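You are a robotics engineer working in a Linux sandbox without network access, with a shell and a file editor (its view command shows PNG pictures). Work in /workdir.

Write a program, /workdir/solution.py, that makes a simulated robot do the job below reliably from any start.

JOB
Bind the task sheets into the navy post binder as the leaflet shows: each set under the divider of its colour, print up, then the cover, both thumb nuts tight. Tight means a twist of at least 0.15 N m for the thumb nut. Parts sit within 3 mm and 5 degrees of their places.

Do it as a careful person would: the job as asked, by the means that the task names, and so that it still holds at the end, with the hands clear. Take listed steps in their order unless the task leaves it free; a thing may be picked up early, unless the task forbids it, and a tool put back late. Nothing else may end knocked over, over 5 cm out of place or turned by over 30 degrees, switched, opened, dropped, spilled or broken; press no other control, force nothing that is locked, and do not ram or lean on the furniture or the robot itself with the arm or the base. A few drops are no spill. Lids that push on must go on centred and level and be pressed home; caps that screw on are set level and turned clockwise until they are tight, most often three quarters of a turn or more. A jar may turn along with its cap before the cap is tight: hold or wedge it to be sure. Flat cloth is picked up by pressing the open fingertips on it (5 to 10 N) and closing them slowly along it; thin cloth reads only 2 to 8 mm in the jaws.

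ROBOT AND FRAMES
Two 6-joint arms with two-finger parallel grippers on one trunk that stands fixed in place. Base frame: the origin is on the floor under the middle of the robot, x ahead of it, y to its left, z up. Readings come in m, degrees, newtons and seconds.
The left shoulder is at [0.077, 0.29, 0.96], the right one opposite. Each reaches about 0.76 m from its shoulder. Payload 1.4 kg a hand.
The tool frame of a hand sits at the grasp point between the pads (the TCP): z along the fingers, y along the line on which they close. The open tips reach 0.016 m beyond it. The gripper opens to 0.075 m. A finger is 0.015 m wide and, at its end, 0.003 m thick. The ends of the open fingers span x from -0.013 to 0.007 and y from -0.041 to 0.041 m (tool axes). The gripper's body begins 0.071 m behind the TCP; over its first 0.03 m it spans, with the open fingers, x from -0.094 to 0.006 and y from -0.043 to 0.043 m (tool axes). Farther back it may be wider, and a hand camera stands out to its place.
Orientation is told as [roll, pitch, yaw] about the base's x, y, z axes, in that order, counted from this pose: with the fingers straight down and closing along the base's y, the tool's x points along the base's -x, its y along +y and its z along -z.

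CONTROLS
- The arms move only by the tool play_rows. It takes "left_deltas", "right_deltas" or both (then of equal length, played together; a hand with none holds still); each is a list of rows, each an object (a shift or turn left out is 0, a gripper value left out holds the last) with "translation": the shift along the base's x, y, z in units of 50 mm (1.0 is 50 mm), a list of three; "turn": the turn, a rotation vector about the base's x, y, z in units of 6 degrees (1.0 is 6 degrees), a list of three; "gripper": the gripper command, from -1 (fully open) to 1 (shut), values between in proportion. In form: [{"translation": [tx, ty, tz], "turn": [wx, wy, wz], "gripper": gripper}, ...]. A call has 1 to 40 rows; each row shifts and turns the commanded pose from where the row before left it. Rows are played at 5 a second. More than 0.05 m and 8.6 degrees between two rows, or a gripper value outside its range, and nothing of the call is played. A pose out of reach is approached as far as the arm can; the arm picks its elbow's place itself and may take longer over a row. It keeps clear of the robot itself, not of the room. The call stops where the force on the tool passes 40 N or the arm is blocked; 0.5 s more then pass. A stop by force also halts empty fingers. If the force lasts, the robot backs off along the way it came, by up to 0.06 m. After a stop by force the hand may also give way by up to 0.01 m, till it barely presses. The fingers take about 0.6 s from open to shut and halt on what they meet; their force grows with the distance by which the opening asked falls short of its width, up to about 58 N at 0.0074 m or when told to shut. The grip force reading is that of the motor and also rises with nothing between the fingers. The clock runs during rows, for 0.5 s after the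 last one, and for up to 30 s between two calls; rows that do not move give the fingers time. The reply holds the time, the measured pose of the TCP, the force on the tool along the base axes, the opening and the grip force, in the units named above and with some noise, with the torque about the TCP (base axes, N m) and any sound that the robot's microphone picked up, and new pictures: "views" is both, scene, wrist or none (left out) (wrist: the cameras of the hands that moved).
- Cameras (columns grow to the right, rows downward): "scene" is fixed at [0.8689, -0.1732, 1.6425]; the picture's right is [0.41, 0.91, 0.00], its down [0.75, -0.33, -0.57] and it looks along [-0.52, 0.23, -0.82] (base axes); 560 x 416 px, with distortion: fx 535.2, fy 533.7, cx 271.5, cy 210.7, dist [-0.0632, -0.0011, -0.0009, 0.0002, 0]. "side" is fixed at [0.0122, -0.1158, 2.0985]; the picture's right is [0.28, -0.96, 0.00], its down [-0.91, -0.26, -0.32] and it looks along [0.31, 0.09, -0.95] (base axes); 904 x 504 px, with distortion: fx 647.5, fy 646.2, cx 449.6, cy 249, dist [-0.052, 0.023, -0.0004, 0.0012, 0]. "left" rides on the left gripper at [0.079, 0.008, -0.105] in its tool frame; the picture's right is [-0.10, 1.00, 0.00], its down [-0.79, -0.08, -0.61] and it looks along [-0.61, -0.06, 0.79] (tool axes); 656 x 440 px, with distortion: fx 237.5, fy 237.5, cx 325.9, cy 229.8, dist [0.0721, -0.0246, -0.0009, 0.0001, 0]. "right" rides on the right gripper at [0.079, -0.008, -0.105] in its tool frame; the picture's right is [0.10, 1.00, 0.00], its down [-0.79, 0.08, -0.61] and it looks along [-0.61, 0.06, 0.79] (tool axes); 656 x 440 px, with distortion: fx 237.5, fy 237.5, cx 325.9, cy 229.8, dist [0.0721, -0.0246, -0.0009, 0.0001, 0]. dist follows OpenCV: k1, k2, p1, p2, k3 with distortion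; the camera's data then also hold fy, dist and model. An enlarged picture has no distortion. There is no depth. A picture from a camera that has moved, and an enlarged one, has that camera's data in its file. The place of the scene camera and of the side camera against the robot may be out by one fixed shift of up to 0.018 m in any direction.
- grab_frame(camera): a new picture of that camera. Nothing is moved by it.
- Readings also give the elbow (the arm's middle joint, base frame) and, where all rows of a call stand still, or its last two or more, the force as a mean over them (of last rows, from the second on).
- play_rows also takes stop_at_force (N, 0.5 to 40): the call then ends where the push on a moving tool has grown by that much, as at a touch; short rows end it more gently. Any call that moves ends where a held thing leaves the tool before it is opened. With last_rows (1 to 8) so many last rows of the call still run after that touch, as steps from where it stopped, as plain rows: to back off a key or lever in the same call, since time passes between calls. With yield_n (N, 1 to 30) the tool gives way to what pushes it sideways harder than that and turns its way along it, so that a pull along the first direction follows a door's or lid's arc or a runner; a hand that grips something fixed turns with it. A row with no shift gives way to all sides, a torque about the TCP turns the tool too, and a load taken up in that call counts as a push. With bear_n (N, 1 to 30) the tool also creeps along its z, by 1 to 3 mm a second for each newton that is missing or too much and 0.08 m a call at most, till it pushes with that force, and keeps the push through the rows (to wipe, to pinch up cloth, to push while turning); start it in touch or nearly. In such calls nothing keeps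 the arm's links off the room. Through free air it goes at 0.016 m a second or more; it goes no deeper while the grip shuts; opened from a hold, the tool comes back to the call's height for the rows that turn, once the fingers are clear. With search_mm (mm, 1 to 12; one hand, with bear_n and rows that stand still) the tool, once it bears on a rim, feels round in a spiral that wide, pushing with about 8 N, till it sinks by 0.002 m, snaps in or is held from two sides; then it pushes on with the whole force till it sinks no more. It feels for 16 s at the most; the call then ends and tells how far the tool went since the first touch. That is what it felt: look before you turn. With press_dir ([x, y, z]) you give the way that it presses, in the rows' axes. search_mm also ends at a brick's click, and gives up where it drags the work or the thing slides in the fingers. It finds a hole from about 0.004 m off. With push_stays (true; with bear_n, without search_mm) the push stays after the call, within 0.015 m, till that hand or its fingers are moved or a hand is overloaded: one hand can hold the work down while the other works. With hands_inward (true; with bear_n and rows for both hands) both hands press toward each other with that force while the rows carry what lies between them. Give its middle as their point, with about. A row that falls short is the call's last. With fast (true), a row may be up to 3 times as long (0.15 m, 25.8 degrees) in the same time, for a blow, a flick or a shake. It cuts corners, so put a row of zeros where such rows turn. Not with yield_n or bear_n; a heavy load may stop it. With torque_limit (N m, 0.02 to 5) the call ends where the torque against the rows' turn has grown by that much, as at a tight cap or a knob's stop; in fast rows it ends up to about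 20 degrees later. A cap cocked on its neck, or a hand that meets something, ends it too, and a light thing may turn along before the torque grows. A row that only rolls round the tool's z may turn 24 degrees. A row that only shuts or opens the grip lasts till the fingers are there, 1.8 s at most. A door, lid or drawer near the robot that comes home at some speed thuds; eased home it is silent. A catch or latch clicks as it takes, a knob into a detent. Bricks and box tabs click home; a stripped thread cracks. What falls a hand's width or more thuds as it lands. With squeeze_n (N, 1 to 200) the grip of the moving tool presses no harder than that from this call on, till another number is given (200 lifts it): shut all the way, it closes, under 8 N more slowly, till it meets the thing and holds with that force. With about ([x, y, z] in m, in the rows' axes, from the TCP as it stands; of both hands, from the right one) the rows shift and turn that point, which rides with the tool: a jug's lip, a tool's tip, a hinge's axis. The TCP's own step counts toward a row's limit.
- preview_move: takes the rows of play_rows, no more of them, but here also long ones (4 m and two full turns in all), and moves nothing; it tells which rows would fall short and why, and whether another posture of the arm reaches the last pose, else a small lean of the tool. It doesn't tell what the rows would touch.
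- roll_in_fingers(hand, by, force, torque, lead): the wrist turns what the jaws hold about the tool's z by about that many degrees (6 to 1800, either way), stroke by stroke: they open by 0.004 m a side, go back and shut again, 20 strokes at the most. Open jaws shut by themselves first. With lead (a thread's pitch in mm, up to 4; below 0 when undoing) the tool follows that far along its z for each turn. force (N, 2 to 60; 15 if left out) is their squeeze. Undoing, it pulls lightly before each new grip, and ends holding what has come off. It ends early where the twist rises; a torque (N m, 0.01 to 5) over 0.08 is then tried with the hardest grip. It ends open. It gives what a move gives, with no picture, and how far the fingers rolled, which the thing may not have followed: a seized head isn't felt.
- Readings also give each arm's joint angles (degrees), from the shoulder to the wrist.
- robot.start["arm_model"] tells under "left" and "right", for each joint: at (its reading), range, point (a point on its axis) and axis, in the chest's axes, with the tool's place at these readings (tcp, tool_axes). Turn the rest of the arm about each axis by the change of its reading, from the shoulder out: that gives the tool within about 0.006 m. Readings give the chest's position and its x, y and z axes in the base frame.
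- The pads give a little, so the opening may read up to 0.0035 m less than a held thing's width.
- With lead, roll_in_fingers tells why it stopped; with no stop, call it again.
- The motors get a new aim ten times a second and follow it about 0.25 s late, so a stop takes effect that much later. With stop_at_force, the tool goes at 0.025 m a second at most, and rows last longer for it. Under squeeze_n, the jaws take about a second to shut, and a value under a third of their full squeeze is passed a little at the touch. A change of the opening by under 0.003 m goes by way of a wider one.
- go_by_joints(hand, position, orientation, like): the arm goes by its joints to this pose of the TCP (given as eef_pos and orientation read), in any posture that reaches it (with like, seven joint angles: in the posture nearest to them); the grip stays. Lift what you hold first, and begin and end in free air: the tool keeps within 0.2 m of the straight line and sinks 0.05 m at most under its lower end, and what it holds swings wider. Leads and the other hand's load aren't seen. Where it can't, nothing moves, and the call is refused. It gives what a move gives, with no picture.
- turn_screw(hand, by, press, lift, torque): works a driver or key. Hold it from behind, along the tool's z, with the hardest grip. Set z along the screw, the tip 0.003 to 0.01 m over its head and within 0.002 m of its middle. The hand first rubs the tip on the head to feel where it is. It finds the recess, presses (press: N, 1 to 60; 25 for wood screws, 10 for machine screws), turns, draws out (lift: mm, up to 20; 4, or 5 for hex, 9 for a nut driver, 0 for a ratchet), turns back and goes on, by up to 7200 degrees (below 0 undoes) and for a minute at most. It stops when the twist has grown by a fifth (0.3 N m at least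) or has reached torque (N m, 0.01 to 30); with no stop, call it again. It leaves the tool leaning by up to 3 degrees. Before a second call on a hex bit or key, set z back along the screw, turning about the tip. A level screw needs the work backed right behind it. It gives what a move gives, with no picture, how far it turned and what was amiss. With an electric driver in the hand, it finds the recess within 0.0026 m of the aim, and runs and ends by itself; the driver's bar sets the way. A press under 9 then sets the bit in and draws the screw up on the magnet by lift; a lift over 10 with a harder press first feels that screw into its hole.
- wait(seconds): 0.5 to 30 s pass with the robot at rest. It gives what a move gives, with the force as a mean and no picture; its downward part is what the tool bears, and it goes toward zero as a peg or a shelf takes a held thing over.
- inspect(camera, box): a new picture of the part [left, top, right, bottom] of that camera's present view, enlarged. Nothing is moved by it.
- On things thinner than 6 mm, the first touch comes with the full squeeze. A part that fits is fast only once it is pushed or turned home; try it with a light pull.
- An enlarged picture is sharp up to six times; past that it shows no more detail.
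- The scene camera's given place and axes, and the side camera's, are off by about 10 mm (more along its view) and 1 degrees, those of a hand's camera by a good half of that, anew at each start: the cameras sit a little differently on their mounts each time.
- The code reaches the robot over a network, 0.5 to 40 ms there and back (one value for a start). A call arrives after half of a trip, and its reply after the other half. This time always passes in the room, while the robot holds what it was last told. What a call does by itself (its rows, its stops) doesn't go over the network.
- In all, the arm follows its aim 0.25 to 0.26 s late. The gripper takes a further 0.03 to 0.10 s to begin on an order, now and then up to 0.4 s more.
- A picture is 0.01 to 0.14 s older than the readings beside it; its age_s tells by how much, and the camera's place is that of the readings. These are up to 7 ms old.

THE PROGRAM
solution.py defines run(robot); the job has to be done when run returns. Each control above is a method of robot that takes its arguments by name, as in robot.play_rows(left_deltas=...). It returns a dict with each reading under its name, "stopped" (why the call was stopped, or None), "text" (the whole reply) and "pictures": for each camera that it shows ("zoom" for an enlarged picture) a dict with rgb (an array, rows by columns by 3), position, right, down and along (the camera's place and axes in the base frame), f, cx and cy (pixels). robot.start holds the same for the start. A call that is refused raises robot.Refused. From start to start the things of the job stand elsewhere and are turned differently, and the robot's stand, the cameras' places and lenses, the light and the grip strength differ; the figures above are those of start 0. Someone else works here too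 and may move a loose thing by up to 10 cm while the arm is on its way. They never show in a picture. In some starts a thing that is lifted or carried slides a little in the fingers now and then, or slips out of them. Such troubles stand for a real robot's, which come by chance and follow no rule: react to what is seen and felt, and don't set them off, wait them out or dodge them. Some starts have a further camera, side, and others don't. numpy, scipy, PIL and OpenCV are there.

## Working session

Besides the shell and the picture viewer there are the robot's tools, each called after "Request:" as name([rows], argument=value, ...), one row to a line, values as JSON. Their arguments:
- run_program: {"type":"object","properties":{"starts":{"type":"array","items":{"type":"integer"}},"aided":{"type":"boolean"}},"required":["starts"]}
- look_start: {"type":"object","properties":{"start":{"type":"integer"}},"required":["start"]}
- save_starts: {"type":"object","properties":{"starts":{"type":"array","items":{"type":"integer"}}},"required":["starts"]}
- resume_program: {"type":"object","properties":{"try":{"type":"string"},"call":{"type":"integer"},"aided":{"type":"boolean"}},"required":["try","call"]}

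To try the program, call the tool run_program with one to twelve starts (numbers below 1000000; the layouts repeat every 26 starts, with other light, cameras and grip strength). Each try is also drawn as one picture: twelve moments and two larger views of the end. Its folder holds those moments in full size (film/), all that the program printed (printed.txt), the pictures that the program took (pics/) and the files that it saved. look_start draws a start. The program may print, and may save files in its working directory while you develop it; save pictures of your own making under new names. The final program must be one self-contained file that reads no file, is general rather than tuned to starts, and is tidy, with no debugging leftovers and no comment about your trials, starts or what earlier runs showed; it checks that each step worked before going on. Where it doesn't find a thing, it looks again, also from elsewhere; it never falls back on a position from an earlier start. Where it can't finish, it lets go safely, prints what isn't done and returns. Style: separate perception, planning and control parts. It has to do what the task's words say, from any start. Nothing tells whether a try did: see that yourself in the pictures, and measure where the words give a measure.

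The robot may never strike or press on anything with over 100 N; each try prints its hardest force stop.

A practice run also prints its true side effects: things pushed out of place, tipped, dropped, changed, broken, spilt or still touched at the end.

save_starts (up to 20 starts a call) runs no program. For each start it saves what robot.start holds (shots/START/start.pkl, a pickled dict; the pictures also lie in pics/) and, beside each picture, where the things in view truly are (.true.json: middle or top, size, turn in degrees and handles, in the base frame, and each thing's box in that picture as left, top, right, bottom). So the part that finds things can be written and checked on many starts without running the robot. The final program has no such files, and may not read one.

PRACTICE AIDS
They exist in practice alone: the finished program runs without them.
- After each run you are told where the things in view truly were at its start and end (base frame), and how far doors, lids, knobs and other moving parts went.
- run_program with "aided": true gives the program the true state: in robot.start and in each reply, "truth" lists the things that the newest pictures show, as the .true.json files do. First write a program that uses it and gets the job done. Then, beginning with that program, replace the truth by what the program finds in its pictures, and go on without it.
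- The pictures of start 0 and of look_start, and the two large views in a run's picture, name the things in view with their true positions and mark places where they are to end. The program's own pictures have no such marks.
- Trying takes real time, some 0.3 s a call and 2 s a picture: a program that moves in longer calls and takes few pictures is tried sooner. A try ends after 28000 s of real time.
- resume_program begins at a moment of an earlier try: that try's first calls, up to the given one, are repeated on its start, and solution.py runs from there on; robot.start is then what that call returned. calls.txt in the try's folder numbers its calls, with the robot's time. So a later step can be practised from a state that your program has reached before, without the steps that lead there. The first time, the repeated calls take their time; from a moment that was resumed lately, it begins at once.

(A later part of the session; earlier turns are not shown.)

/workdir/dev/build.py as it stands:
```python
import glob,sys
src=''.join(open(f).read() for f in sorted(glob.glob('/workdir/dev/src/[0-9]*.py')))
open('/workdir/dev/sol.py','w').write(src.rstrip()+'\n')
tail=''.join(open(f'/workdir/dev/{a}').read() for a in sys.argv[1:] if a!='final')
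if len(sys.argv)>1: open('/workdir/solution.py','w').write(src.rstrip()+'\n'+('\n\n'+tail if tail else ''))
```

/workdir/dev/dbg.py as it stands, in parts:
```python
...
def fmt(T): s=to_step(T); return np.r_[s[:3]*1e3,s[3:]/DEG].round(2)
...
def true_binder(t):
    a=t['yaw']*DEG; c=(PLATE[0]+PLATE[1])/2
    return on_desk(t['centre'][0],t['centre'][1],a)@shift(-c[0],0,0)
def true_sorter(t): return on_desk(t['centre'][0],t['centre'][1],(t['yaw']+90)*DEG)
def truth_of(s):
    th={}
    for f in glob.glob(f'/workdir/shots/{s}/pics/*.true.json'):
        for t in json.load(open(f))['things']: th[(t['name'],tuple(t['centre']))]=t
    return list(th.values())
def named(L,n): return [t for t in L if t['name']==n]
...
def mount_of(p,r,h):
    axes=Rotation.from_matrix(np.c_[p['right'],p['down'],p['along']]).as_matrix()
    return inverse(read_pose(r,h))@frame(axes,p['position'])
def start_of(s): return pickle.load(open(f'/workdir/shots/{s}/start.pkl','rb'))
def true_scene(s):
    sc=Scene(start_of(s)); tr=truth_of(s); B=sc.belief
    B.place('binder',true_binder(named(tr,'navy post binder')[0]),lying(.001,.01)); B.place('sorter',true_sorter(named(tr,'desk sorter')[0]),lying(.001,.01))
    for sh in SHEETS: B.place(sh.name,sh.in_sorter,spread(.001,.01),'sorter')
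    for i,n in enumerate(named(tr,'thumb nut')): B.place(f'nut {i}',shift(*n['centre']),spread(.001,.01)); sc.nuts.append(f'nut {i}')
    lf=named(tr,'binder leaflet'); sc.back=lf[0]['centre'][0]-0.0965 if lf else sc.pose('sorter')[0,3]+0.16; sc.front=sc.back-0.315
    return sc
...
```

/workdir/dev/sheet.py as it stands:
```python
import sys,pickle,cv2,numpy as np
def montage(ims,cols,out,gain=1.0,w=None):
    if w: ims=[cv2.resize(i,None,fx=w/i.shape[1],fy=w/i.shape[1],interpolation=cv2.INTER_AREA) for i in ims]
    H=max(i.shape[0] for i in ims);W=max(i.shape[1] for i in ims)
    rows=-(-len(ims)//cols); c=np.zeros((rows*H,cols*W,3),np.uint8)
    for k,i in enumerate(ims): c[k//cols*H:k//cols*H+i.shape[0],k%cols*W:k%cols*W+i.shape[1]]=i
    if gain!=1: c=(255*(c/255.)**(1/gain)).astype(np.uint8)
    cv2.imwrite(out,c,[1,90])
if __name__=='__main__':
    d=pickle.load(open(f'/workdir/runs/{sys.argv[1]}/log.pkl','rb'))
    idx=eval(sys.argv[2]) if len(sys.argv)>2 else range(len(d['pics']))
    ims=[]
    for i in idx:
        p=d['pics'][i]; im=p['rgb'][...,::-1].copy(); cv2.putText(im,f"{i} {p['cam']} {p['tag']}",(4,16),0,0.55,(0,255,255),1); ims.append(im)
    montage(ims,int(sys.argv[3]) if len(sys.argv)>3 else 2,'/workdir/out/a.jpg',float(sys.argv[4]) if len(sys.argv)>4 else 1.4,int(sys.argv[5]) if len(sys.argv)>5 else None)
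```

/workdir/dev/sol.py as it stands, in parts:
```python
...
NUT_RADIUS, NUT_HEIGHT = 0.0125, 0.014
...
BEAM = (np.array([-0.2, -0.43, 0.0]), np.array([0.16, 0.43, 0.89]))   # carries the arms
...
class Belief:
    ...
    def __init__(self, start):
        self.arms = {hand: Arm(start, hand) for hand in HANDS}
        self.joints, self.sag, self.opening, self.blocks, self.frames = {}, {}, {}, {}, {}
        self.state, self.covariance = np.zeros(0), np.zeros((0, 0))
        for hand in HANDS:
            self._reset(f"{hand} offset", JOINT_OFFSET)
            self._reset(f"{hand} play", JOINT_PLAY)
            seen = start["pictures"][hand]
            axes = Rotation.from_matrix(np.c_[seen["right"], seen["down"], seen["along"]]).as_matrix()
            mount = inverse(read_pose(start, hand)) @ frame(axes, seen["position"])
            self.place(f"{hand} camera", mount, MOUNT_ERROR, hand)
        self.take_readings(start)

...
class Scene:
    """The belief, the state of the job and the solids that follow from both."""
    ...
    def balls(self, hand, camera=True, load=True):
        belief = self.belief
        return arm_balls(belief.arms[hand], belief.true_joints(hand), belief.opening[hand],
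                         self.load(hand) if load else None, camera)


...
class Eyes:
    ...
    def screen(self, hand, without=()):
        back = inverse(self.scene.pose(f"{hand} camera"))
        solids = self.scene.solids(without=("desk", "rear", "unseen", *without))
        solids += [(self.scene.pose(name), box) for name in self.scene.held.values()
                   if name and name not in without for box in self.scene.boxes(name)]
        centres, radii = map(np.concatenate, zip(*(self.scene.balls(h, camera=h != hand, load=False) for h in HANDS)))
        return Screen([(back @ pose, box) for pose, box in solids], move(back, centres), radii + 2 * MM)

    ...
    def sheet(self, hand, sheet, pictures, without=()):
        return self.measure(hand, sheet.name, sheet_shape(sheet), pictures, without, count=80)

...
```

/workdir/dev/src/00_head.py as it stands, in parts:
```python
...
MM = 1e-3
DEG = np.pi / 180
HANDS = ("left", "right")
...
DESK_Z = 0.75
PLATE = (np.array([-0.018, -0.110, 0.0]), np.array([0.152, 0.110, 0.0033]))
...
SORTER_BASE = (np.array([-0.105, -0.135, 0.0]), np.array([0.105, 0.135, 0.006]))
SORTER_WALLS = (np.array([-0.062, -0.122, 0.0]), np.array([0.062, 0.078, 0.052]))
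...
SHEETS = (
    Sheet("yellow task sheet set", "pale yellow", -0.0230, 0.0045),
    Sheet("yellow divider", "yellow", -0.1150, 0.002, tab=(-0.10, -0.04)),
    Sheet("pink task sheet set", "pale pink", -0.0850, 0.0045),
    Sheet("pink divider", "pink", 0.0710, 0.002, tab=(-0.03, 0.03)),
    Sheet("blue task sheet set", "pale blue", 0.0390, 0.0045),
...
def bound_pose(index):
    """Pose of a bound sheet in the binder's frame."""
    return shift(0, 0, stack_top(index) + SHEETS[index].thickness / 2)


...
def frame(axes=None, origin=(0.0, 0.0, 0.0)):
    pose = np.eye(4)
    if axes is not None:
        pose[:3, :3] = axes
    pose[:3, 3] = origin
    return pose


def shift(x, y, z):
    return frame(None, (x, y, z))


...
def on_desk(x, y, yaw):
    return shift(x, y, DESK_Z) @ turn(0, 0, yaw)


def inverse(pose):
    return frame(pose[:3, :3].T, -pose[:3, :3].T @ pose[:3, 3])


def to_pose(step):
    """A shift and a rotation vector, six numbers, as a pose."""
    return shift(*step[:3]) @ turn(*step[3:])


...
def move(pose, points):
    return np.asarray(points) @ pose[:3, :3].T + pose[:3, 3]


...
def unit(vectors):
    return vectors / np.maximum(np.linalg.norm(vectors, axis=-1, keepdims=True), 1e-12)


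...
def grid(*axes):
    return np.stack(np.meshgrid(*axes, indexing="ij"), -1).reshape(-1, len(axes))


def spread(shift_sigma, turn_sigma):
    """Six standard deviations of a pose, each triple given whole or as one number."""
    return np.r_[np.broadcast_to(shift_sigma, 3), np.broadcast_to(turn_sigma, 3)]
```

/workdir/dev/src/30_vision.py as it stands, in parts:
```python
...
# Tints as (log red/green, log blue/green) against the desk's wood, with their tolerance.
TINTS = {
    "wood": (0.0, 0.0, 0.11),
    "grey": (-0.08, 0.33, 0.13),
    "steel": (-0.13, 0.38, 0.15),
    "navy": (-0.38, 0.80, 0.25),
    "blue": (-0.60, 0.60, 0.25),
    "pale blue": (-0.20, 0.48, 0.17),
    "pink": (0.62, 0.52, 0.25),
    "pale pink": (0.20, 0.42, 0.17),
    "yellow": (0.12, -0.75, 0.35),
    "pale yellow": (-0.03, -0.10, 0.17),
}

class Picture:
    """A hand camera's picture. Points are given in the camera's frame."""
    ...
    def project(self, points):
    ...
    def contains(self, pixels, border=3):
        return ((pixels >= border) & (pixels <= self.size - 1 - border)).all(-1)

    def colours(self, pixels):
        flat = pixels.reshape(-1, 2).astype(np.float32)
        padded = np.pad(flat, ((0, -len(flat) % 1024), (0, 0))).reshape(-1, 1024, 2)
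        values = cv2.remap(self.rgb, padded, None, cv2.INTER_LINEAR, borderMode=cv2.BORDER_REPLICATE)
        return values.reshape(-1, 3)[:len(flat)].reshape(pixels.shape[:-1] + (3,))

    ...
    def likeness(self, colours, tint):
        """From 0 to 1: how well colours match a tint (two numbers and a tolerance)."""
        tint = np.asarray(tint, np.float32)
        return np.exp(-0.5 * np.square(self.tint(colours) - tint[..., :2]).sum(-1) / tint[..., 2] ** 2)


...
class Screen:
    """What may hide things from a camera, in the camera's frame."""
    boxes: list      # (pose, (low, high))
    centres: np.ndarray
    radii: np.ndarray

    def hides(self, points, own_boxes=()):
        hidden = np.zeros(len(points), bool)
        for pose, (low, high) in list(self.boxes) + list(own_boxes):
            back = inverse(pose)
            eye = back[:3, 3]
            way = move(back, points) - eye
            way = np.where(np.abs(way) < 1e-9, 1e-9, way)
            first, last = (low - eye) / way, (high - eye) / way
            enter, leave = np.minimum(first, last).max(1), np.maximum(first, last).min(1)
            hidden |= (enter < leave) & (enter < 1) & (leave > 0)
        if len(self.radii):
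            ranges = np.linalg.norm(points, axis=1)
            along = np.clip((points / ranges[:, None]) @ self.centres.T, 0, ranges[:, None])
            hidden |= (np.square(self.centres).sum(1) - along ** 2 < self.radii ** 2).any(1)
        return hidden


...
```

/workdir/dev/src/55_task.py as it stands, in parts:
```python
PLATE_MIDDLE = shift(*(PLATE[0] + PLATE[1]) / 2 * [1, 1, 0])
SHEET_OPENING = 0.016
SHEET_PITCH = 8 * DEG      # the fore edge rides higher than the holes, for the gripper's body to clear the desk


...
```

View /workdir/out/a.jpg

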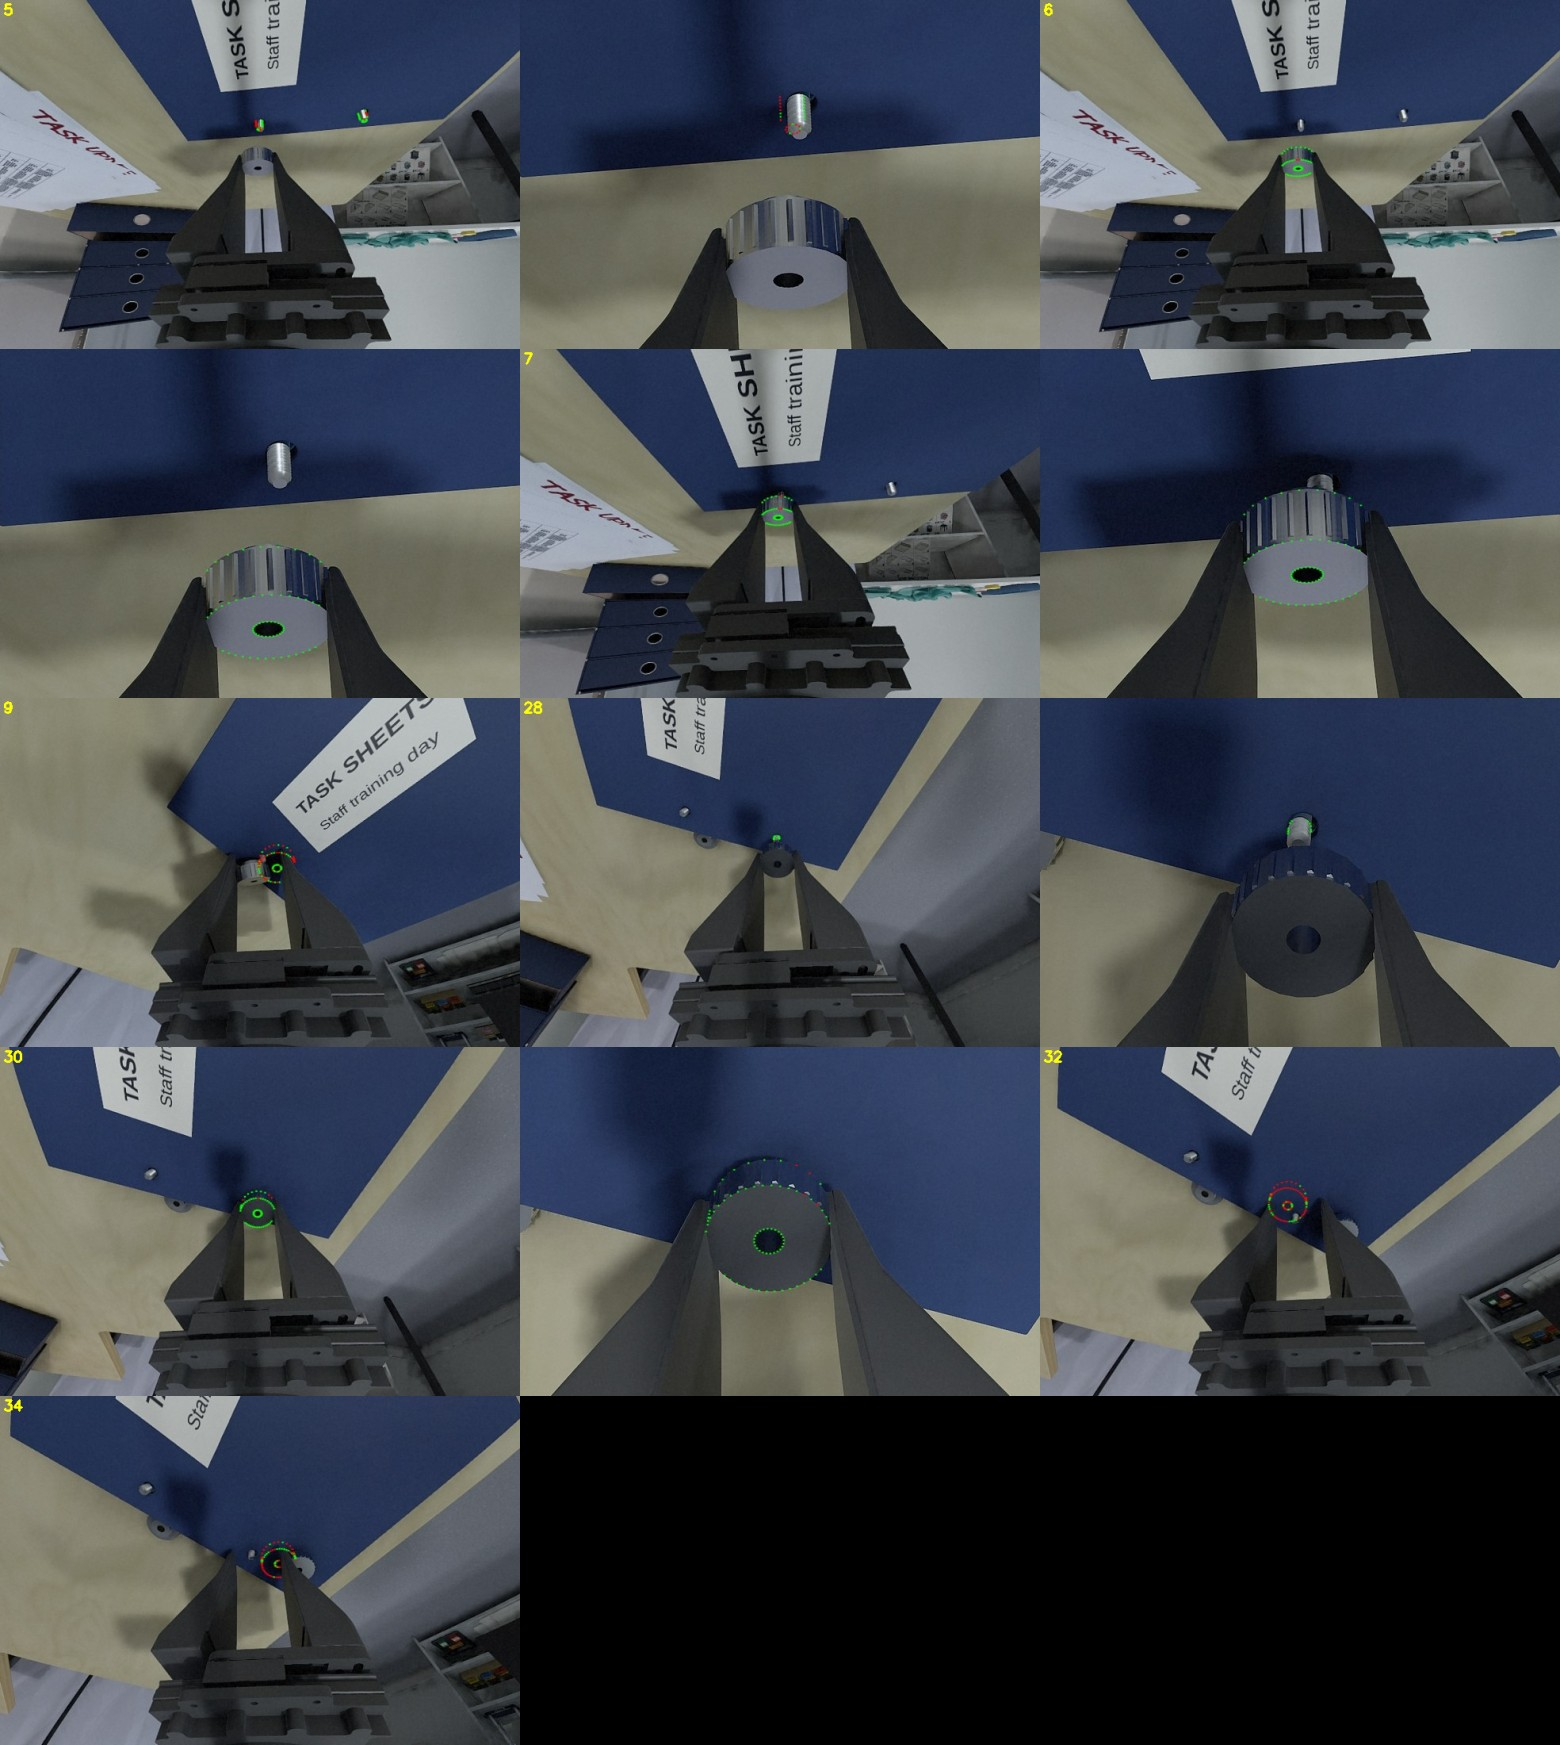

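```bash
cd /workdir/dev; export OMP_NUM_THREADS=1 OPENBLAS_NUM_THREADS=1; cat > t.py <<'E'
from dbg import *
ims=[];im2=[]
for s in range(0,26,2):
    st=start_of(s); ims.append(st['pictures']['scene']['rgb'][...,::-1].copy()); cv2.putText(ims[-1],str(s),(4,24),0,0.9,(0,255,255),2)
montage(ims[:12],4,'/workdir/out/a.jpg',1.2,420)
print([s for s in range(26) if 'side' in start_of(s)['pictures']])
print(np.array([start_of(s)['pictures']['scene']['position'] for s in range(26)]).std(0), start_of(0)['pictures']['scene'].keys(), [k for k in start_of(0)])
E
python3 t.py
```

```text
[0, 1, 2, 3, 4, 5, 6, 7, 8, 9, 10, 11, 12, 13, 14, 15, 16, 17, 18, 19, 20, 21, 22, 23, 24, 25]
[0.31 0.32 0.1 ] dict_keys(['position', 'right', 'down', 'along', 'f', 'cx', 'cy', 'fy', 'dist', 'model', 'age_s', 'rgb']) ['stopped', 'text', 'clock', 'left_eef_pos', 'left_orientation', 'left_ft_force', 'left_wrist_torque', 'left_opening', 'left_grip_force', 'left_joint angles', 'left_elbow', 'right_eef_pos', 'right_orientation', 'right_ft_force', 'right_wrist_torque', 'right_opening', 'right_grip_force', 'right_joint angles', 'right_elbow', 'chest position', 'chest axes', 'pictures', 'arm_model']
```

View /workdir/out/a.jpg

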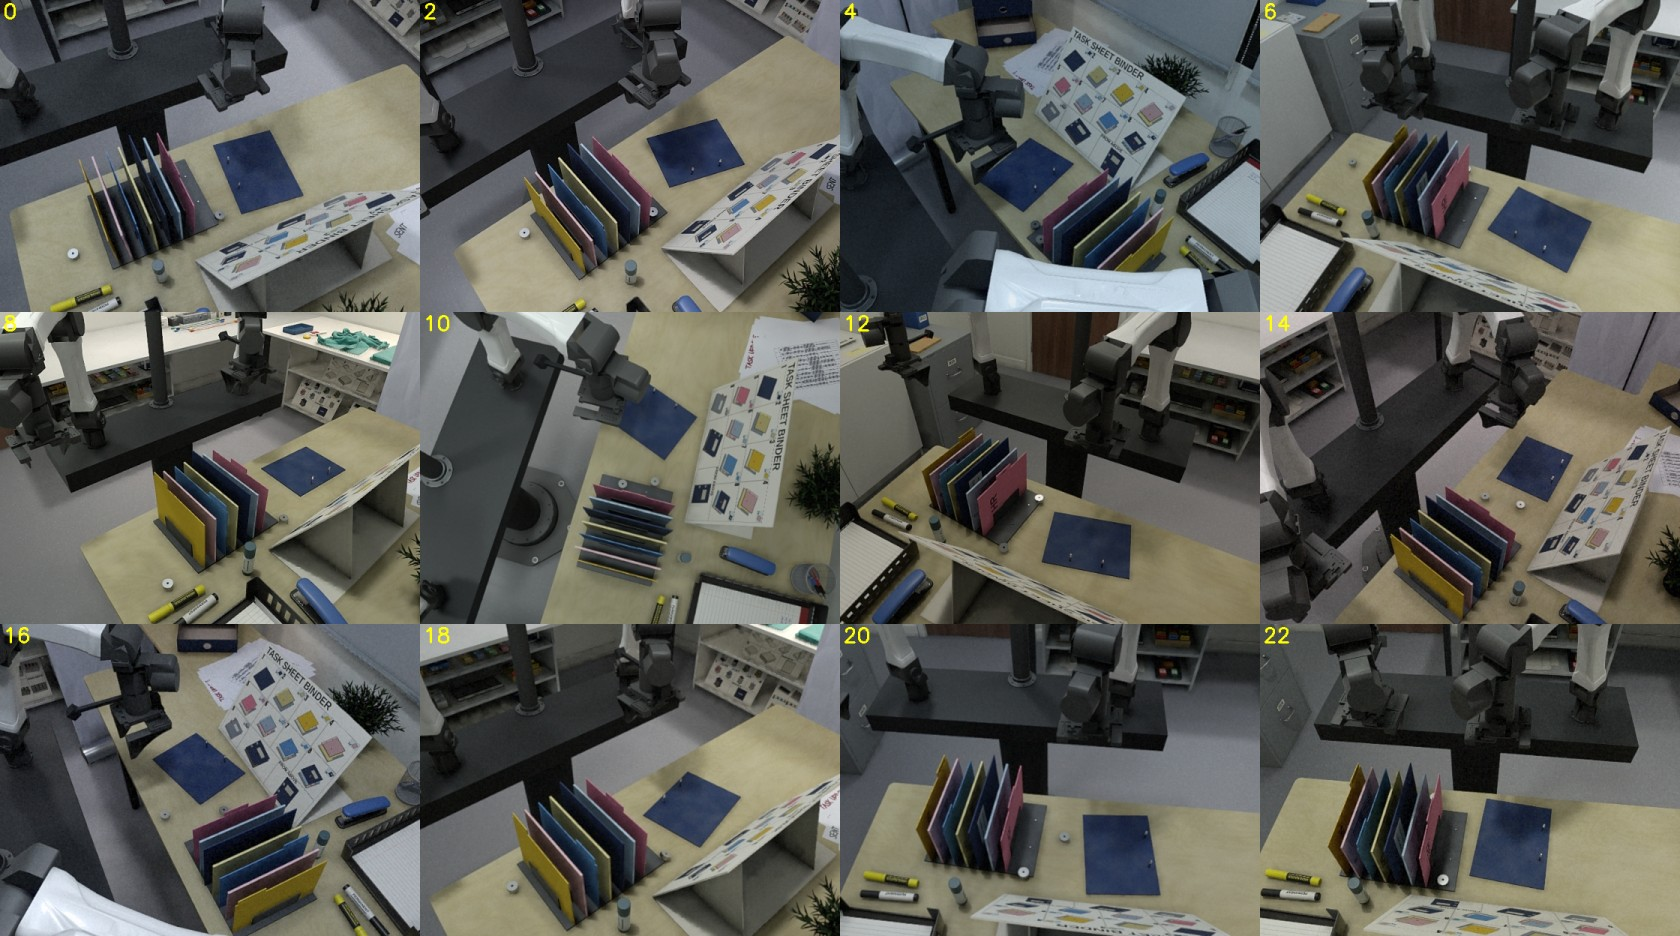

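```bash
cd /workdir/dev; export OMP_NUM_THREADS=1 OPENBLAS_NUM_THREADS=1; cat > src/40_search.py <<'E'
WOOD_TINT = np.array([0.08, -0.33])


def desk_tint(picture, camera):
    """The tint of the desk's wood as this camera shows it: the commonest one near the usual."""
    seen = move(inverse(camera), grid(np.arange(0.25, 0.6, 0.006), np.arange(-0.4, 0.6, 0.006), [DESK_Z]))
    pixels = picture.project(seen)
    tints = picture.tint(picture.colours(pixels[picture.contains(pixels) & (seen[:, 2] > 0.05)])) + picture.wood
    tint = WOOD_TINT
    for width in np.geomspace(0.14, 0.04, 12):
        weights = np.exp(-0.5 * np.square(tints - tint).sum(1) / width ** 2)
        tint = (weights @ tints + 1e-3 * tint) / (weights.sum() + 1e-3)
    return tint


class Paint:
    """Coloured points on the faces of a thing, and on the desk around it."""

    def __init__(self, parts, hollow=(), rim=None, spacing=0.03):
        self.boxes = [(pose, box) for pose, box, _ in parts] + [(np.eye(4), box) for box in hollow]
        rows = []
        for (pose, (low, high), colour), axis, side in itertools.product(parts, range(3), (0, 1)):
            counts = np.where(np.arange(3) == axis, 1, np.rint((high - low) / spacing + 0.2)).astype(int)
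            points = low + (high - low) * grid(*[(np.arange(count) + 0.5) / max(count, 1) for count in counts])
            points[:, axis] = (low, high)[side][axis]
            normal = pose[:3, axis] * (2 * side - 1)
            rows += [(point + 0.5 * MM * normal, normal, colour, 1.0) for point in move(pose, points)]
        if rim is not None:
            low, high = rim[0][:2] - 0.012, rim[1][:2] + 0.012
            shares = grid(np.linspace(0, 1, 8), np.linspace(0, 1, 10))
            rows += [(np.r_[low + (high - low) * share, 0], np.eye(3)[2], "wood", 0.6)
                     for share in shares if np.abs(share - 0.5).max() == 0.5]
        self.points, self.normals, colours, self.weights = map(np.array, zip(*rows))
        self.colours, self.kinds = np.unique(colours, return_inverse=True)

    def exposure(self, eye):
        """How much of each point shows to an eye in the thing's frame."""
        facing = (unit(eye - self.points) * self.normals).sum(1)
        shown = facing > 0
        to_eye = shift(*-eye)
        shown[shown] = ~Screen([(to_eye @ pose, box) for pose, box in self.boxes]).hides(self.points[shown] - eye)
        return self.weights * facing * shown


def search_paint(picture, camera, screen, paint, poses, sigmas):
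    """The poses, from among and around the given ones, at which a thing's colours fit a picture: (score, pose)."""
    blurred = cv2.GaussianBlur(picture.rgb, (0, 0), 1.2)
    maps = np.array([2 * np.sqrt(picture.likeness(blurred, TINTS[colour])) - 1 for colour in paint.colours])
    back, exposures, rng = inverse(camera), {}, np.random.default_rng(0)

    def score(pose, screened):
        eye = move(inverse(pose), camera[:3, 3])
        cell = tuple(np.rint(12 * unit(eye)))
        if cell not in exposures:
            exposures[cell] = paint.exposure(eye)
        shown = np.flatnonzero(exposures[cell])
        seen, weights = move(back @ pose, paint.points[shown]), exposures[cell][shown]
        pixels = picture.project(seen)
        inside = picture.contains(pixels, 1) & (seen[:, 2] > 0.05)
        if screened:
            inside &= ~screen.hides(seen)
        columns, rows = np.rint(pixels[inside]).astype(int).T
        return weights[inside] @ maps[paint.kinds[shown][inside], rows, columns] / (weights.sum() + 5)

    best = sorted(poses, key=lambda pose: -score(pose, False))[:40]
    best = sorted(((score(pose, True), pose) for pose in best), key=lambda pair: -pair[0])[:12]
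    for scale in np.geomspace(1, 0.25, 5):
        tries = [pose @ to_pose(scale * sigmas * rng.normal(size=6)) for _, pose in best for _ in range(6)]
        best = sorted(best + [(score(pose, True), pose) for pose in tries], key=lambda pair: -pair[0])[:12]
    return best[0]


def sorter_paint(sheets):
    parts = [(sheet.in_sorter, sheet.body, sheet.colour) for sheet in sheets] + [(np.eye(4), SORTER_BASE, "grey")]
    return Paint(parts, [SORTER_WALLS], SORTER_BASE)


def binder_paint(count):
    """The binder with so many sheets in it, about the middle of its plate."""
    back = inverse(PLATE_MIDDLE)
    parts = [(back, PLATE, "navy")] + [(back @ bound_pose(i), SHEETS[i].body, SHEETS[i].colour) for i in range(count)][-1:]
    return Paint(parts, rim=move(back, PLATE), spacing=0.025)


E
python3 - <<'E'
def sub(f,a,b):
    s=open(f).read(); assert a in s,(f,a); open(f,'w').write(s.replace(a,b))
sub('src/55_task.py',"PLATE_MIDDLE = shift(*(PLATE[0] + PLATE[1]) / 2 * [1, 1, 0])\n","")
sub('src/00_head.py','''def spread(''','''PLATE_MIDDLE = shift(*(PLATE[0] + PLATE[1]) / 2 * [1, 1, 0])


def spread(''')
sub('src/30_vision.py','''    centres: np.ndarray
    radii: np.ndarray
''','''    centres: np.ndarray = ()
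    radii: np.ndarray = ()
''')
E
python3 build.py; cat > t.py <<'E'
from dbg import *
import time
def cam_of(p): return frame(Rotation.from_matrix(np.c_[p['right'],p['down'],p['along']]).as_matrix(),p['position'])
out={}; stats={}
for s in range(26):
    st=start_of(s); sc=Scene(st); T=truth_of(s); line=f'{s:2d}'
    for c in ('scene','side','left'):
        p=st['pictures'][c]; cam=cam_of(p) if c not in HANDS else sc.pose(c+' camera'); pic=Picture(p); w=desk_tint(pic,cam); pic=Picture(p,w); back=inverse(cam)
        C,R=map(np.concatenate,zip(*(sc.balls(h,camera=h!=c) for h in HANDS))); scr=Screen([],move(back,C),R+.003)
        t=time.time(); P=sorter_paint(SHEETS)
        sco,S=search_paint(pic,cam,scr,P,[on_desk(*v) for v in grid(np.arange(.28,.62,.03),np.arange(-.4,.3,.02),np.array([-12,0,12])*DEG)],spread((.015,.01,0),(0,0,6*DEG)))
        scr2=Screen([(back@S@a,b) for a,b in P.boxes],scr.centres,scr.radii); PB=binder_paint(0)
        scb,B=search_paint(pic,cam,scr2,PB,[on_desk(*v) for v in grid(np.arange(.26,.62,.04),np.arange(-.3,.62,.04),np.arange(0,180,20)*DEG)],spread((.015,.015,0),(0,0,10*DEG)))
        e=fmt(inverse(true_sorter(named(T,'desk sorter')[0]))@S)[[0,1,5]].round(); f=fmt(inverse(true_binder(named(T,'navy post binder')[0])@PLATE_MIDDLE)@B)[[0,1,5]].round(); f[2]=(f[2]+90)%180-90
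        line+=f' |{c[:2]} {w[0]:.2f} {w[1]:.2f} S{sco:.2f} {e[0]:.0f},{e[1]:.0f},{e[2]:.0f} B{scb:.2f} {f[0]:.0f},{f[1]:.0f},{f[2]:.0f}'
        for paint,pose,ok,sr in ((P,S,np.abs(e).max()<40,scr),(PB,B,np.abs(f).max()<40,scr2)):
            if ok:
                ex=paint.exposure(move(inverse(pose),cam[:3,3])); seen=move(back@pose,paint.points); px=pic.project(seen); k=(ex>.3)&pic.contains(px)&~sr.hides(seen)
                col=pic.colours(px); ti=pic.tint(col)
                for j,n in enumerate(paint.colours):
                    m=k&(paint.kinds==j)
                    if m.sum()>=5: stats.setdefault(str(n),[]).append(np.r_[np.median(ti[m],0),np.median(col[m,1])])
    print(line,f'{time.time()-t:.1f}s',flush=True)
for n,v in stats.items(): v=np.array(v); print(n,len(v),np.median(v,0),np.percentile(v,10,0),np.percentile(v,90,0))
E
python3 t.py
```

```text
 0 |sc 0.02 -0.18 S0.69 -19,-4,-2 B0.78 -7,32,3 |si 0.02 -0.18 S0.75 -15,8,1 B0.28 -2,14,1 |le 0.01 -0.17 S0.62 -16,-23,-9 B0.74 -15,-20,-4 1.2s
 1 |sc 0.03 -0.24 S0.64 -26,-7,-1 B0.58 -10,-33,1 |si 0.06 -0.25 S0.58 -22,4,2 B0.50 -21,-3,-1 |le 0.02 -0.19 S0.61 -20,16,1 B0.63 -15,-3,-3 1.4s
 2 |sc 0.05 -0.20 S0.66 -13,27,-1 B0.85 27,-20,2 |si 0.05 -0.23 S0.73 -17,39,0 B0.83 16,-21,1 |le -0.00 -0.19 S0.60 -26,-8,-3 B0.77 16,8,-1 1.5s
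 3 |sc 0.07 -0.37 S0.56 12,9,1 B0.59 12,-11,2 |si 0.05 -0.26 S0.60 8,-13,-2 B0.74 -10,-9,-3 |le 0.08 -0.28 S0.57 -6,-27,-8 B0.65 -6,-14,2 1.2s
 4 |sc -0.06 -0.16 S0.39 15,-14,-1 B0.84 -19,-11,1 |si -0.03 -0.18 S0.57 -7,-2,-0 B0.42 11,3,0 |le -0.01 -0.20 S0.48 -19,-10,-1 B0.68 -9,14,-2 1.0s
 5 |sc 0.02 -0.21 S0.65 13,6,-3 B0.81 -3,14,0 |si 0.07 -0.26 S0.71 5,-3,1 B0.49 7,6,-2 |le 0.07 -0.26 S0.62 -11,-12,-3 B0.74 6,1,-1 0.9s
 6 |sc 0.03 -0.24 S0.70 16,31,2 B0.78 -8,-23,2 |si 0.03 -0.26 S0.77 -15,51,0 B0.78 19,-32,1 |le -0.00 -0.24 S0.61 -5,-26,-8 B0.78 -8,7,1 1.3s
 7 |sc 0.07 -0.26 S0.62 29,4,-2 B0.60 14,-37,-1 |si 0.05 -0.22 S0.64 5,12,1 B0.33 7,2,1 |le 0.06 -0.24 S0.57 11,-24,-1 B0.64 -4,-6,3 0.8s
 8 |sc 0.04 -0.28 S0.61 17,-2,3 B0.71 -20,11,0 |si 0.03 -0.25 S0.82 -1,24,4 B0.75 7,-20,1 |le 0.00 -0.26 S0.41 -1,-0,6 B0.59 24,10,5 0.9s
 9 |sc 0.04 -0.22 S0.63 31,-13,-0 B0.86 -25,2,0 |si -0.02 -0.19 S0.74 10,14,1 B0.55 -0,-15,-1 |le 0.03 -0.20 S0.68 -2,4,6 B0.81 14,7,-1 0.8s
10 |sc 0.02 -0.26 S0.65 -34,4,0 B0.46 15,-32,-1 |si 0.00 -0.24 S0.78 -21,39,-2 B0.82 -18,-26,-1 |le 0.01 -0.26 S0.61 -16,19,4 B0.68 10,-26,0 1.0s
11 |sc -0.02 -0.15 S0.78 -8,-2,1 B0.80 -4,14,3 |si 0.00 -0.18 S0.64 -21,8,-0 B0.33 -15,-10,89 |le -0.01 -0.18 S0.47 -2,-8,1 B0.70 -7,23,2 0.8s
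12 |sc 0.08 -0.32 S0.77 42,-1,-0 B0.75 -35,21,1 |si 0.06 -0.31 S0.62 -3,14,2 B0.59 1,-3,1 |le 0.06 -0.31 S0.50 -18,-33,-4 B0.80 18,17,0 0.8s
13 |sc 0.05 -0.24 S0.66 11,-27,-1 B0.83 -25,23,0 |si 0.04 -0.24 S0.60 -3,-26,1 B0.39 -5,29,-1 |le 0.03 -0.26 S0.53 -6,11,2 B0.78 27,2,3 0.9s
14 |sc 0.10 -0.26 S0.48 -3,-7,2 B0.70 4,30,-2 |si -0.01 -0.28 S0.73 4,-3,-0 B0.31 -1,2,-1 |le 0.09 -0.28 S0.66 5,-12,-1 B0.70 17,12,2 0.9s
15 |sc 0.03 -0.20 S0.67 5,-17,-0 B0.79 25,4,1 |si 0.03 -0.19 S0.70 2,2,1 B0.34 -10,4,2 |le 0.05 -0.20 S0.55 -22,-6,-2 B0.65 8,-3,-4 1.0s
16 |sc 0.02 -0.18 S0.53 2,-11,1 B0.84 -9,11,-1 |si 0.02 -0.18 S0.69 -22,-9,0 B0.52 16,4,1 |le 0.03 -0.20 S0.60 -6,6,2 B0.62 8,-6,-1 0.9s
17 |sc 0.00 -0.23 S0.69 27,8,-3 B0.80 -29,1,1 |si -0.02 -0.22 S0.72 10,6,-0 B0.33 -5,-6,0 |le 0.03 -0.25 S0.61 -28,-2,-5 B0.69 1,-7,-2 0.8s
18 |sc 0.04 -0.27 S0.62 -15,1,-1 B0.74 -9,-6,-1 |si 0.01 -0.27 S0.70 -23,-1,1 B0.24 -15,5,-4 |le -0.02 -0.23 S0.53 0,5,5 B0.61 -22,6,2 0.9s
19 |sc 0.01 -0.19 S0.69 -12,17,-0 B0.84 14,-13,2 |si 0.01 -0.21 S0.32 -31,-28,1 B0.71 24,23,0 |le 0.01 -0.18 S0.51 -14,-24,-0 B0.78 15,21,-1 0.9s
20 |sc 0.03 -0.23 S0.69 12,5,1 B0.80 -9,9,0 |si 0.04 -0.25 S0.63 -2,6,3 B0.52 6,8,2 |le 0.01 -0.24 S0.60 -13,-7,3 B0.66 8,-33,0 1.2s
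21 |sc 0.09 -0.31 S0.37 -28,-0,-2 B0.61 -3,-41,-1 |si 0.08 -0.28 S0.65 -20,1,1 B0.29 -12,-11,2 |le 0.07 -0.27 S0.50 -6,31,-1 B0.55 -19,8,4 1.2s
22 |sc 0.04 -0.27 S0.55 17,-8,-0 B0.74 3,17,2 |si 0.04 -0.24 S0.79 3,6,-1 B0.75 -1,3,-2 |le 0.02 -0.22 S0.54 -12,-5,-1 B0.69 10,-18,2 1.2s
23 |sc -0.06 -0.20 S0.76 -2,-7,-0 B0.81 -1,-6,-1 |si 0.04 -0.26 S0.67 -5,9,1 B0.27 -5,-1,0 |le 0.03 -0.24 S0.60 17,-0,7 B0.72 -6,-13,4 0.8s
24 |sc 0.01 -0.18 S0.74 17,-7,-1 B0.84 -14,4,2 |si -0.01 -0.23 S0.77 -8,26,-3 B0.81 -8,-8,-1 |le -0.04 -0.20 S0.56 -10,20,3 B0.74 -4,-10,-4 0.9s
25 |sc 0.11 -0.25 S0.64 -9,1,-1 B0.76 -4,-3,-1 |si 0.06 -0.26 S0.71 -18,-2,-0 B0.53 11,-15,0 |le 0.08 -0.23 S0.66 -9,-1,3 B0.78 3,-16,2 1.0s
grey 71 [-0.08  0.29 37.05] [-0.1   0.26 17.5 ] [-0.06  0.32 49.75]
wood 149 [ -0.    -0.   121.48] [ -0.01  -0.02 103.28] [  0.     0.02 142.88]
navy 118 [-0.3   0.71 30.72] [-0.33  0.65  6.03] [-0.24  0.85 46.29]
blue 28 [-0.58  0.53 29.48] [-0.64  0.42 19.33] [-0.48  0.63 42.37]
pale blue 35 [-0.06  0.45 39.66] [-0.29  0.4  30.3 ] [ 0.01  0.5  52.61]
pink 43 [ 0.58  0.43 40.09] [ 0.54  0.4  27.59] [ 0.61  0.5  54.48]
pale pink 31 [ 0.12  0.46 33.56] [ 0.09  0.3  24.05] [ 0.16  0.53 68.06]
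pale yellow 16 [-0.05 -0.16 38.65] [-0.08 -0.29 19.91] [-0.01 -0.07 66.63]
yellow 20 [ 0.28 -0.89 34.62] [ 0.17 -1.14 25.26] [ 0.31 -0.72 77.68]
```

```bash
cd /workdir/dev; export OMP_NUM_THREADS=1 OPENBLAS_NUM_THREADS=1; python3 - <<'E'
import re
s=open('src/30_vision.py').read()
a=s.index('TINTS = {'); b=s.index('}',a)
s=s[:a]+'''TINTS = {
    "wood": (0.0, 0.0, 0.11),
    "grey": (-0.08, 0.29, 0.13),
    "steel": (-0.06, 0.25, 0.13),
    "navy": (-0.31, 0.73, 0.22),
    "blue": (-0.58, 0.53, 0.22),
    "pale blue": (-0.20, 0.42, 0.17),
    "pink": (0.58, 0.43, 0.22),
    "pale pink": (0.14, 0.36, 0.16),
    "yellow": (0.22, -0.85, 0.35),
    "pale yellow": (-0.04, -0.13, 0.15),
'''+s[b:]
open('src/30_vision.py','w').write(s)
s=open('src/40_search.py').read().replace("[0.08, -0.33]","[0.03, -0.23]")
s+='''def from_above(picture, camera, xs, ys, height):
    """A picture laid flat on a level plane: its colours, and the plane's points in the camera's frame."""
    seen = move(inverse(camera), grid(xs, ys, [height])).reshape(len(xs), len(ys), 3)
    pixels = picture.project(seen)
    return picture.colours(pixels), seen, picture.contains(pixels) & (seen[..., 2] > 0.05)


def spot_nuts(picture, camera, screen, reach):
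    """Places, the likeliest first, where a picture shows a steel disc with a hole: (score, point)."""
    cell, height = 1.25 * MM, DESK_Z + NUT_HEIGHT + 0.002
    xs, ys = (np.arange(low, high, cell) for low, high in zip(*reach))
    colours, seen, inside = from_above(picture, camera, xs, ys, height)
    colours = cv2.GaussianBlur(colours, (0, 0), 0.7)
    look = np.dstack([2.5 * picture.tint(colours), np.log(colours.mean(2) + 12)]).astype(np.float32)

    def ring(radius):
        angles = np.arange(12) * np.pi / 6
        return [np.roll(look, tuple(np.rint(radius / cell * np.array([np.cos(a), np.sin(a)])).astype(int)), (0, 1))
                for a in angles]

    def differ(a, b):
        return np.linalg.norm(a - b, axis=-1)

    face = ring(0.0068)
    mean = np.mean(face, 0)
    uneven = np.mean([differ(sample, mean) for sample in face], 0)
    hole = differ(look, mean)
    rim = np.mean([np.tanh(differ(outer, inner) / 0.35) for outer, inner in zip(ring(0.016), face)], 0)
    steel = np.exp(-0.5 * np.square(mean[..., :2] / 2.5 - TINTS["steel"][:2]).sum(-1) / 0.15 ** 2)
    score = (inside * steel * rim * hole ** 2 / (hole ** 2 + (1.5 * uneven + 0.1) ** 2)).astype(np.float32)
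    peaks = np.argwhere((score > 0.2) & (score == cv2.dilate(score, np.ones((25, 25)))))
    if len(peaks):
        peaks = peaks[~screen.hides(seen[tuple(peaks.T)])]
    spots = [(score[i, j], np.array([xs[i], ys[j], height - NUT_HEIGHT / 2])) for i, j in peaks]
    return sorted(spots, key=lambda spot: -spot[0])


def desk_span(picture, camera, screen, middle):
    """x of the near and the far end of the bare desk around a point on it."""
    xs, ys = np.arange(0.1, 0.8, 0.005), np.arange(0.14, 0.5, 0.006)
    colours, seen, known = from_above(picture, camera, xs, ys, DESK_Z)
    known &= ~screen.hides(seen.reshape(-1, 3)).reshape(known.shape)
    other = (known & (picture.likeness(colours, TINTS["wood"]) < 0.3)).sum(1) / (known.sum(1) + 4)
    near, far = xs[(xs < middle - 0.05) & (other > 0.5)], xs[(xs > middle + 0.05) & (other > 0.25)]
    return near.max() if len(near) else None, far.min() if len(far) else None


'''
open('src/40_search.py','w').write(s)
E
python3 build.py; cat > t.py <<'E'
from dbg import *
import time
def cam_of(p): return frame(Rotation.from_matrix(np.c_[p['right'],p['down'],p['along']]).as_matrix(),p['position'])
for s in range(26):
    st=start_of(s); sc=true_scene(s); T=truth_of(s); line=f'{s:2d}'; nuts=named(T,'thumb nut')
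    for c in ('scene','side','left','right'):
        p=st['pictures'][c]; cam=cam_of(p) if c not in HANDS else sc.pose(c+' camera'); pic=Picture(p); w=desk_tint(pic,cam); pic=Picture(p,w); back=inverse(cam)
        C,R=map(np.concatenate,zip(*(sc.balls(h,camera=h!=c) for h in HANDS))); scr=Screen([(back,BEAM)],move(back,C),R+.003)
        t=time.time(); sp=spot_nuts(pic,cam,scr,((sc.front-.03,-.5),(sc.back+.03,.6)))
        line+=f' |{c[:2]} '+' '.join(f"{a:.2f}"+''.join('AB'[i]+('t' if n['tilt']>20 else '') for i,n in enumerate(nuts) if np.linalg.norm(np.array(n['centre'][:2])-q[:2])<.05) for a,q in sp[:4])
        if c=='left':
            P=sorter_paint(SHEETS); scr2=Screen([(back@sc.pose('sorter')@a,b) for a,b in P.boxes]+[(back@sc.pose('binder'),(PLATE[0]-[.04,.04,0],PLATE[1]+[.04,.04,0]))],scr.centres,scr.radii)
            f,b=desk_span(pic,cam,scr2,sc.pose('sorter')[0,3]); line+=f' [{(f or 0)-sc.front:.3f} {(b or 0)-sc.back:.3f}]'
    print(line,f'{time.time()-t:.1f}s',flush=True)
E
python3 t.py
```

```text
 0 |sc 0.95B 0.88A 0.62 0.59 |si 0.85B 0.79A 0.65 0.49 |le 0.88A 0.48 0.44 0.42 [0.022 0.047] |ri 0.44 0.44 0.40 0.37 0.3s
 1 |sc 0.94B 0.89A 0.72 0.65 |si 0.51 0.47 0.45 0.40 |le 0.91A 0.53 0.50 0.48 [0.011 -0.004] |ri 0.57 0.51 0.44 0.40 0.2s
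 2 |sc 0.94B 0.93A 0.59 0.48 |si 0.76A 0.59 0.51 0.51 |le 0.44 0.39 0.39 0.35 [-0.000 -0.005] |ri 0.50 0.41B 0.39 0.37 0.2s
 3 |sc 0.85B 0.83A 0.64 0.54 |si 0.98A 0.96B 0.52 0.46 |le 0.96B 0.94A 0.52 0.48 [0.007 0.022] |ri 0.46 0.44 0.44 0.40 0.2s
 4 |sc 0.88AB 0.72A 0.58 0.56 |si 0.89A 0.58 0.46 0.44 |le 0.95AB 0.62A 0.43 0.43 [0.000 0.015] |ri 0.61 0.57B 0.54 0.50 0.3s
 5 |sc 0.93B 0.90A 0.66 0.63 |si 0.62 0.52 0.44 0.42 |le 0.58 0.52 0.50 0.48 [-0.003 -0.043] |ri 0.43 0.39 0.37 0.37 0.2s
 6 |sc 0.77 0.59 0.56 0.55 |si 0.71A 0.65 0.50 0.48 |le 0.90A 0.47A 0.43 0.43 [-0.012 0.003] |ri 0.92B 0.86A 0.57 0.53 0.3s
 7 |sc 0.92A 0.63B 0.49 0.46 |si 0.94B 0.88A 0.67 0.60 |le 0.79B 0.34 0.32 0.29 [-0.218 0.037] |ri 0.62 0.45 0.40 0.34 0.3s
 8 |sc 0.97B 0.83A 0.52 0.49 |si 0.82A 0.50 0.47 0.44 |le 0.75A 0.41 0.40 0.38 [-0.035 -0.025] |ri 0.89B 0.51 0.44 0.43 0.3s
 9 |sc 0.67 0.59B 0.53 0.52 |si 0.97B 0.82At 0.53 0.52 |le 0.84At 0.84B 0.50 0.41 [-0.013 -0.008] |ri 0.53 0.47 0.45 0.37At 0.2s
10 |sc 0.93A 0.87B 0.50 0.49 |si 0.66B 0.45 0.42 0.36 |le 0.92A 0.92B 0.45 0.44 [-0.011 -0.026] |ri 0.55 0.49 0.49 0.45 0.2s
11 |sc 0.93A 0.88B 0.63 0.58 |si 0.97A 0.53 0.50 0.50 |le 0.86B 0.56 0.53 0.50 [0.009 0.029] |ri 0.47 0.44A 0.43A 0.43 0.3s
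12 |sc 0.91Bt 0.90A 0.54 0.51 |si 0.93A 0.55 0.49 0.48 |le 0.90A 0.58 0.50 0.45 [-0.008 -0.008] |ri 0.45 0.45 0.44 0.35 0.2s
13 |sc 0.95A 0.90B 0.57 0.55 |si 0.97A 0.59 0.52 0.52 |le 0.94A 0.93B 0.44 0.40 [-0.018 -0.078] |ri 0.52 0.51 0.45 0.43 0.2s
14 |sc 0.94B 0.89A 0.60 0.59 |si 0.82B 0.80A 0.52 0.52 |le 0.94A 0.89B 0.53 0.52 [-0.002 -0.002] |ri 0.52 0.46 0.45 0.44 0.2s
15 |sc 0.93A 0.87B 0.65 0.57 |si 0.95A 0.94B 0.74 0.68 |le 0.95B 0.53 0.51 0.45 [0.005 0.080] |ri 0.47 0.45 0.42 0.40 0.2s
16 |sc 0.85A 0.81B 0.59 0.59 |si 0.95B 0.94A 0.41 0.41 |le 0.93B 0.50 0.49 0.48 [0.002 0.002] |ri 0.73B 0.52 0.46 0.34 0.2s
17 |sc 0.95A 0.93B 0.61 0.59 |si 0.86B 0.86A 0.64 0.60 |le 0.93B 0.85A 0.67 0.64 [0.012 0.002] |ri 0.52 0.41 0.31 0.28 0.2s
18 |sc 0.92B 0.57 0.54 0.51 |si 0.95B 0.79At 0.57 0.47 |le 0.60At 0.49 0.46 0.42 [-0.014 -0.004] |ri 0.67 0.65 0.58 0.57 0.3s
19 |sc 0.95B 0.92A 0.70 0.67 |si 0.74B 0.68 0.51 0.46 |le 0.85A 0.41 0.41 0.35 [0.003 -0.007] |ri 0.42 0.39 0.38 0.38 0.2s
20 |sc 0.95A 0.90B 0.68 0.62 |si 0.89B 0.69 0.55 0.53 |le 0.92B 0.91A 0.54 0.45 [-0.016 -0.036] |ri 0.47 0.44 0.42 0.42 0.2s
21 |sc 0.86B 0.48 0.47 0.46 |si 0.92B 0.91A 0.49 0.45 |le 0.89B 0.44 0.44 0.33 [-0.010 0.025] |ri 0.48 0.42B 0.36 0.34A 0.2s
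22 |sc 0.93B 0.61 0.59 0.59 |si 0.76A 0.65 0.64B 0.53B |le 0.84A 0.81B 0.42 0.39 [-0.005 -0.000] |ri 0.90A 0.56 0.51 0.49 0.2s
23 |sc 0.93A 0.61Bt 0.60 0.59 |si 0.89A 0.50 0.49Bt 0.47 |le 0.89A 0.87Bt 0.50 0.48 [-0.018 0.007] |ri 0.54 0.48 0.48 0.45 0.2s
24 |sc 0.52 0.50 0.47 0.43 |si 0.53At 0.50 0.50 0.49 |le 0.76At 0.44 0.43 0.41 [-0.008 -0.003] |ri 0.69At 0.49 0.42 0.42 0.2s
25 |sc 0.90A 0.84B 0.67 0.64 |si 0.96A 0.96B 0.63 0.60 |le 0.97A 0.45 0.44 0.41 [-0.218 -0.003] |ri 0.59 0.56 0.51 0.50 0.3s
```

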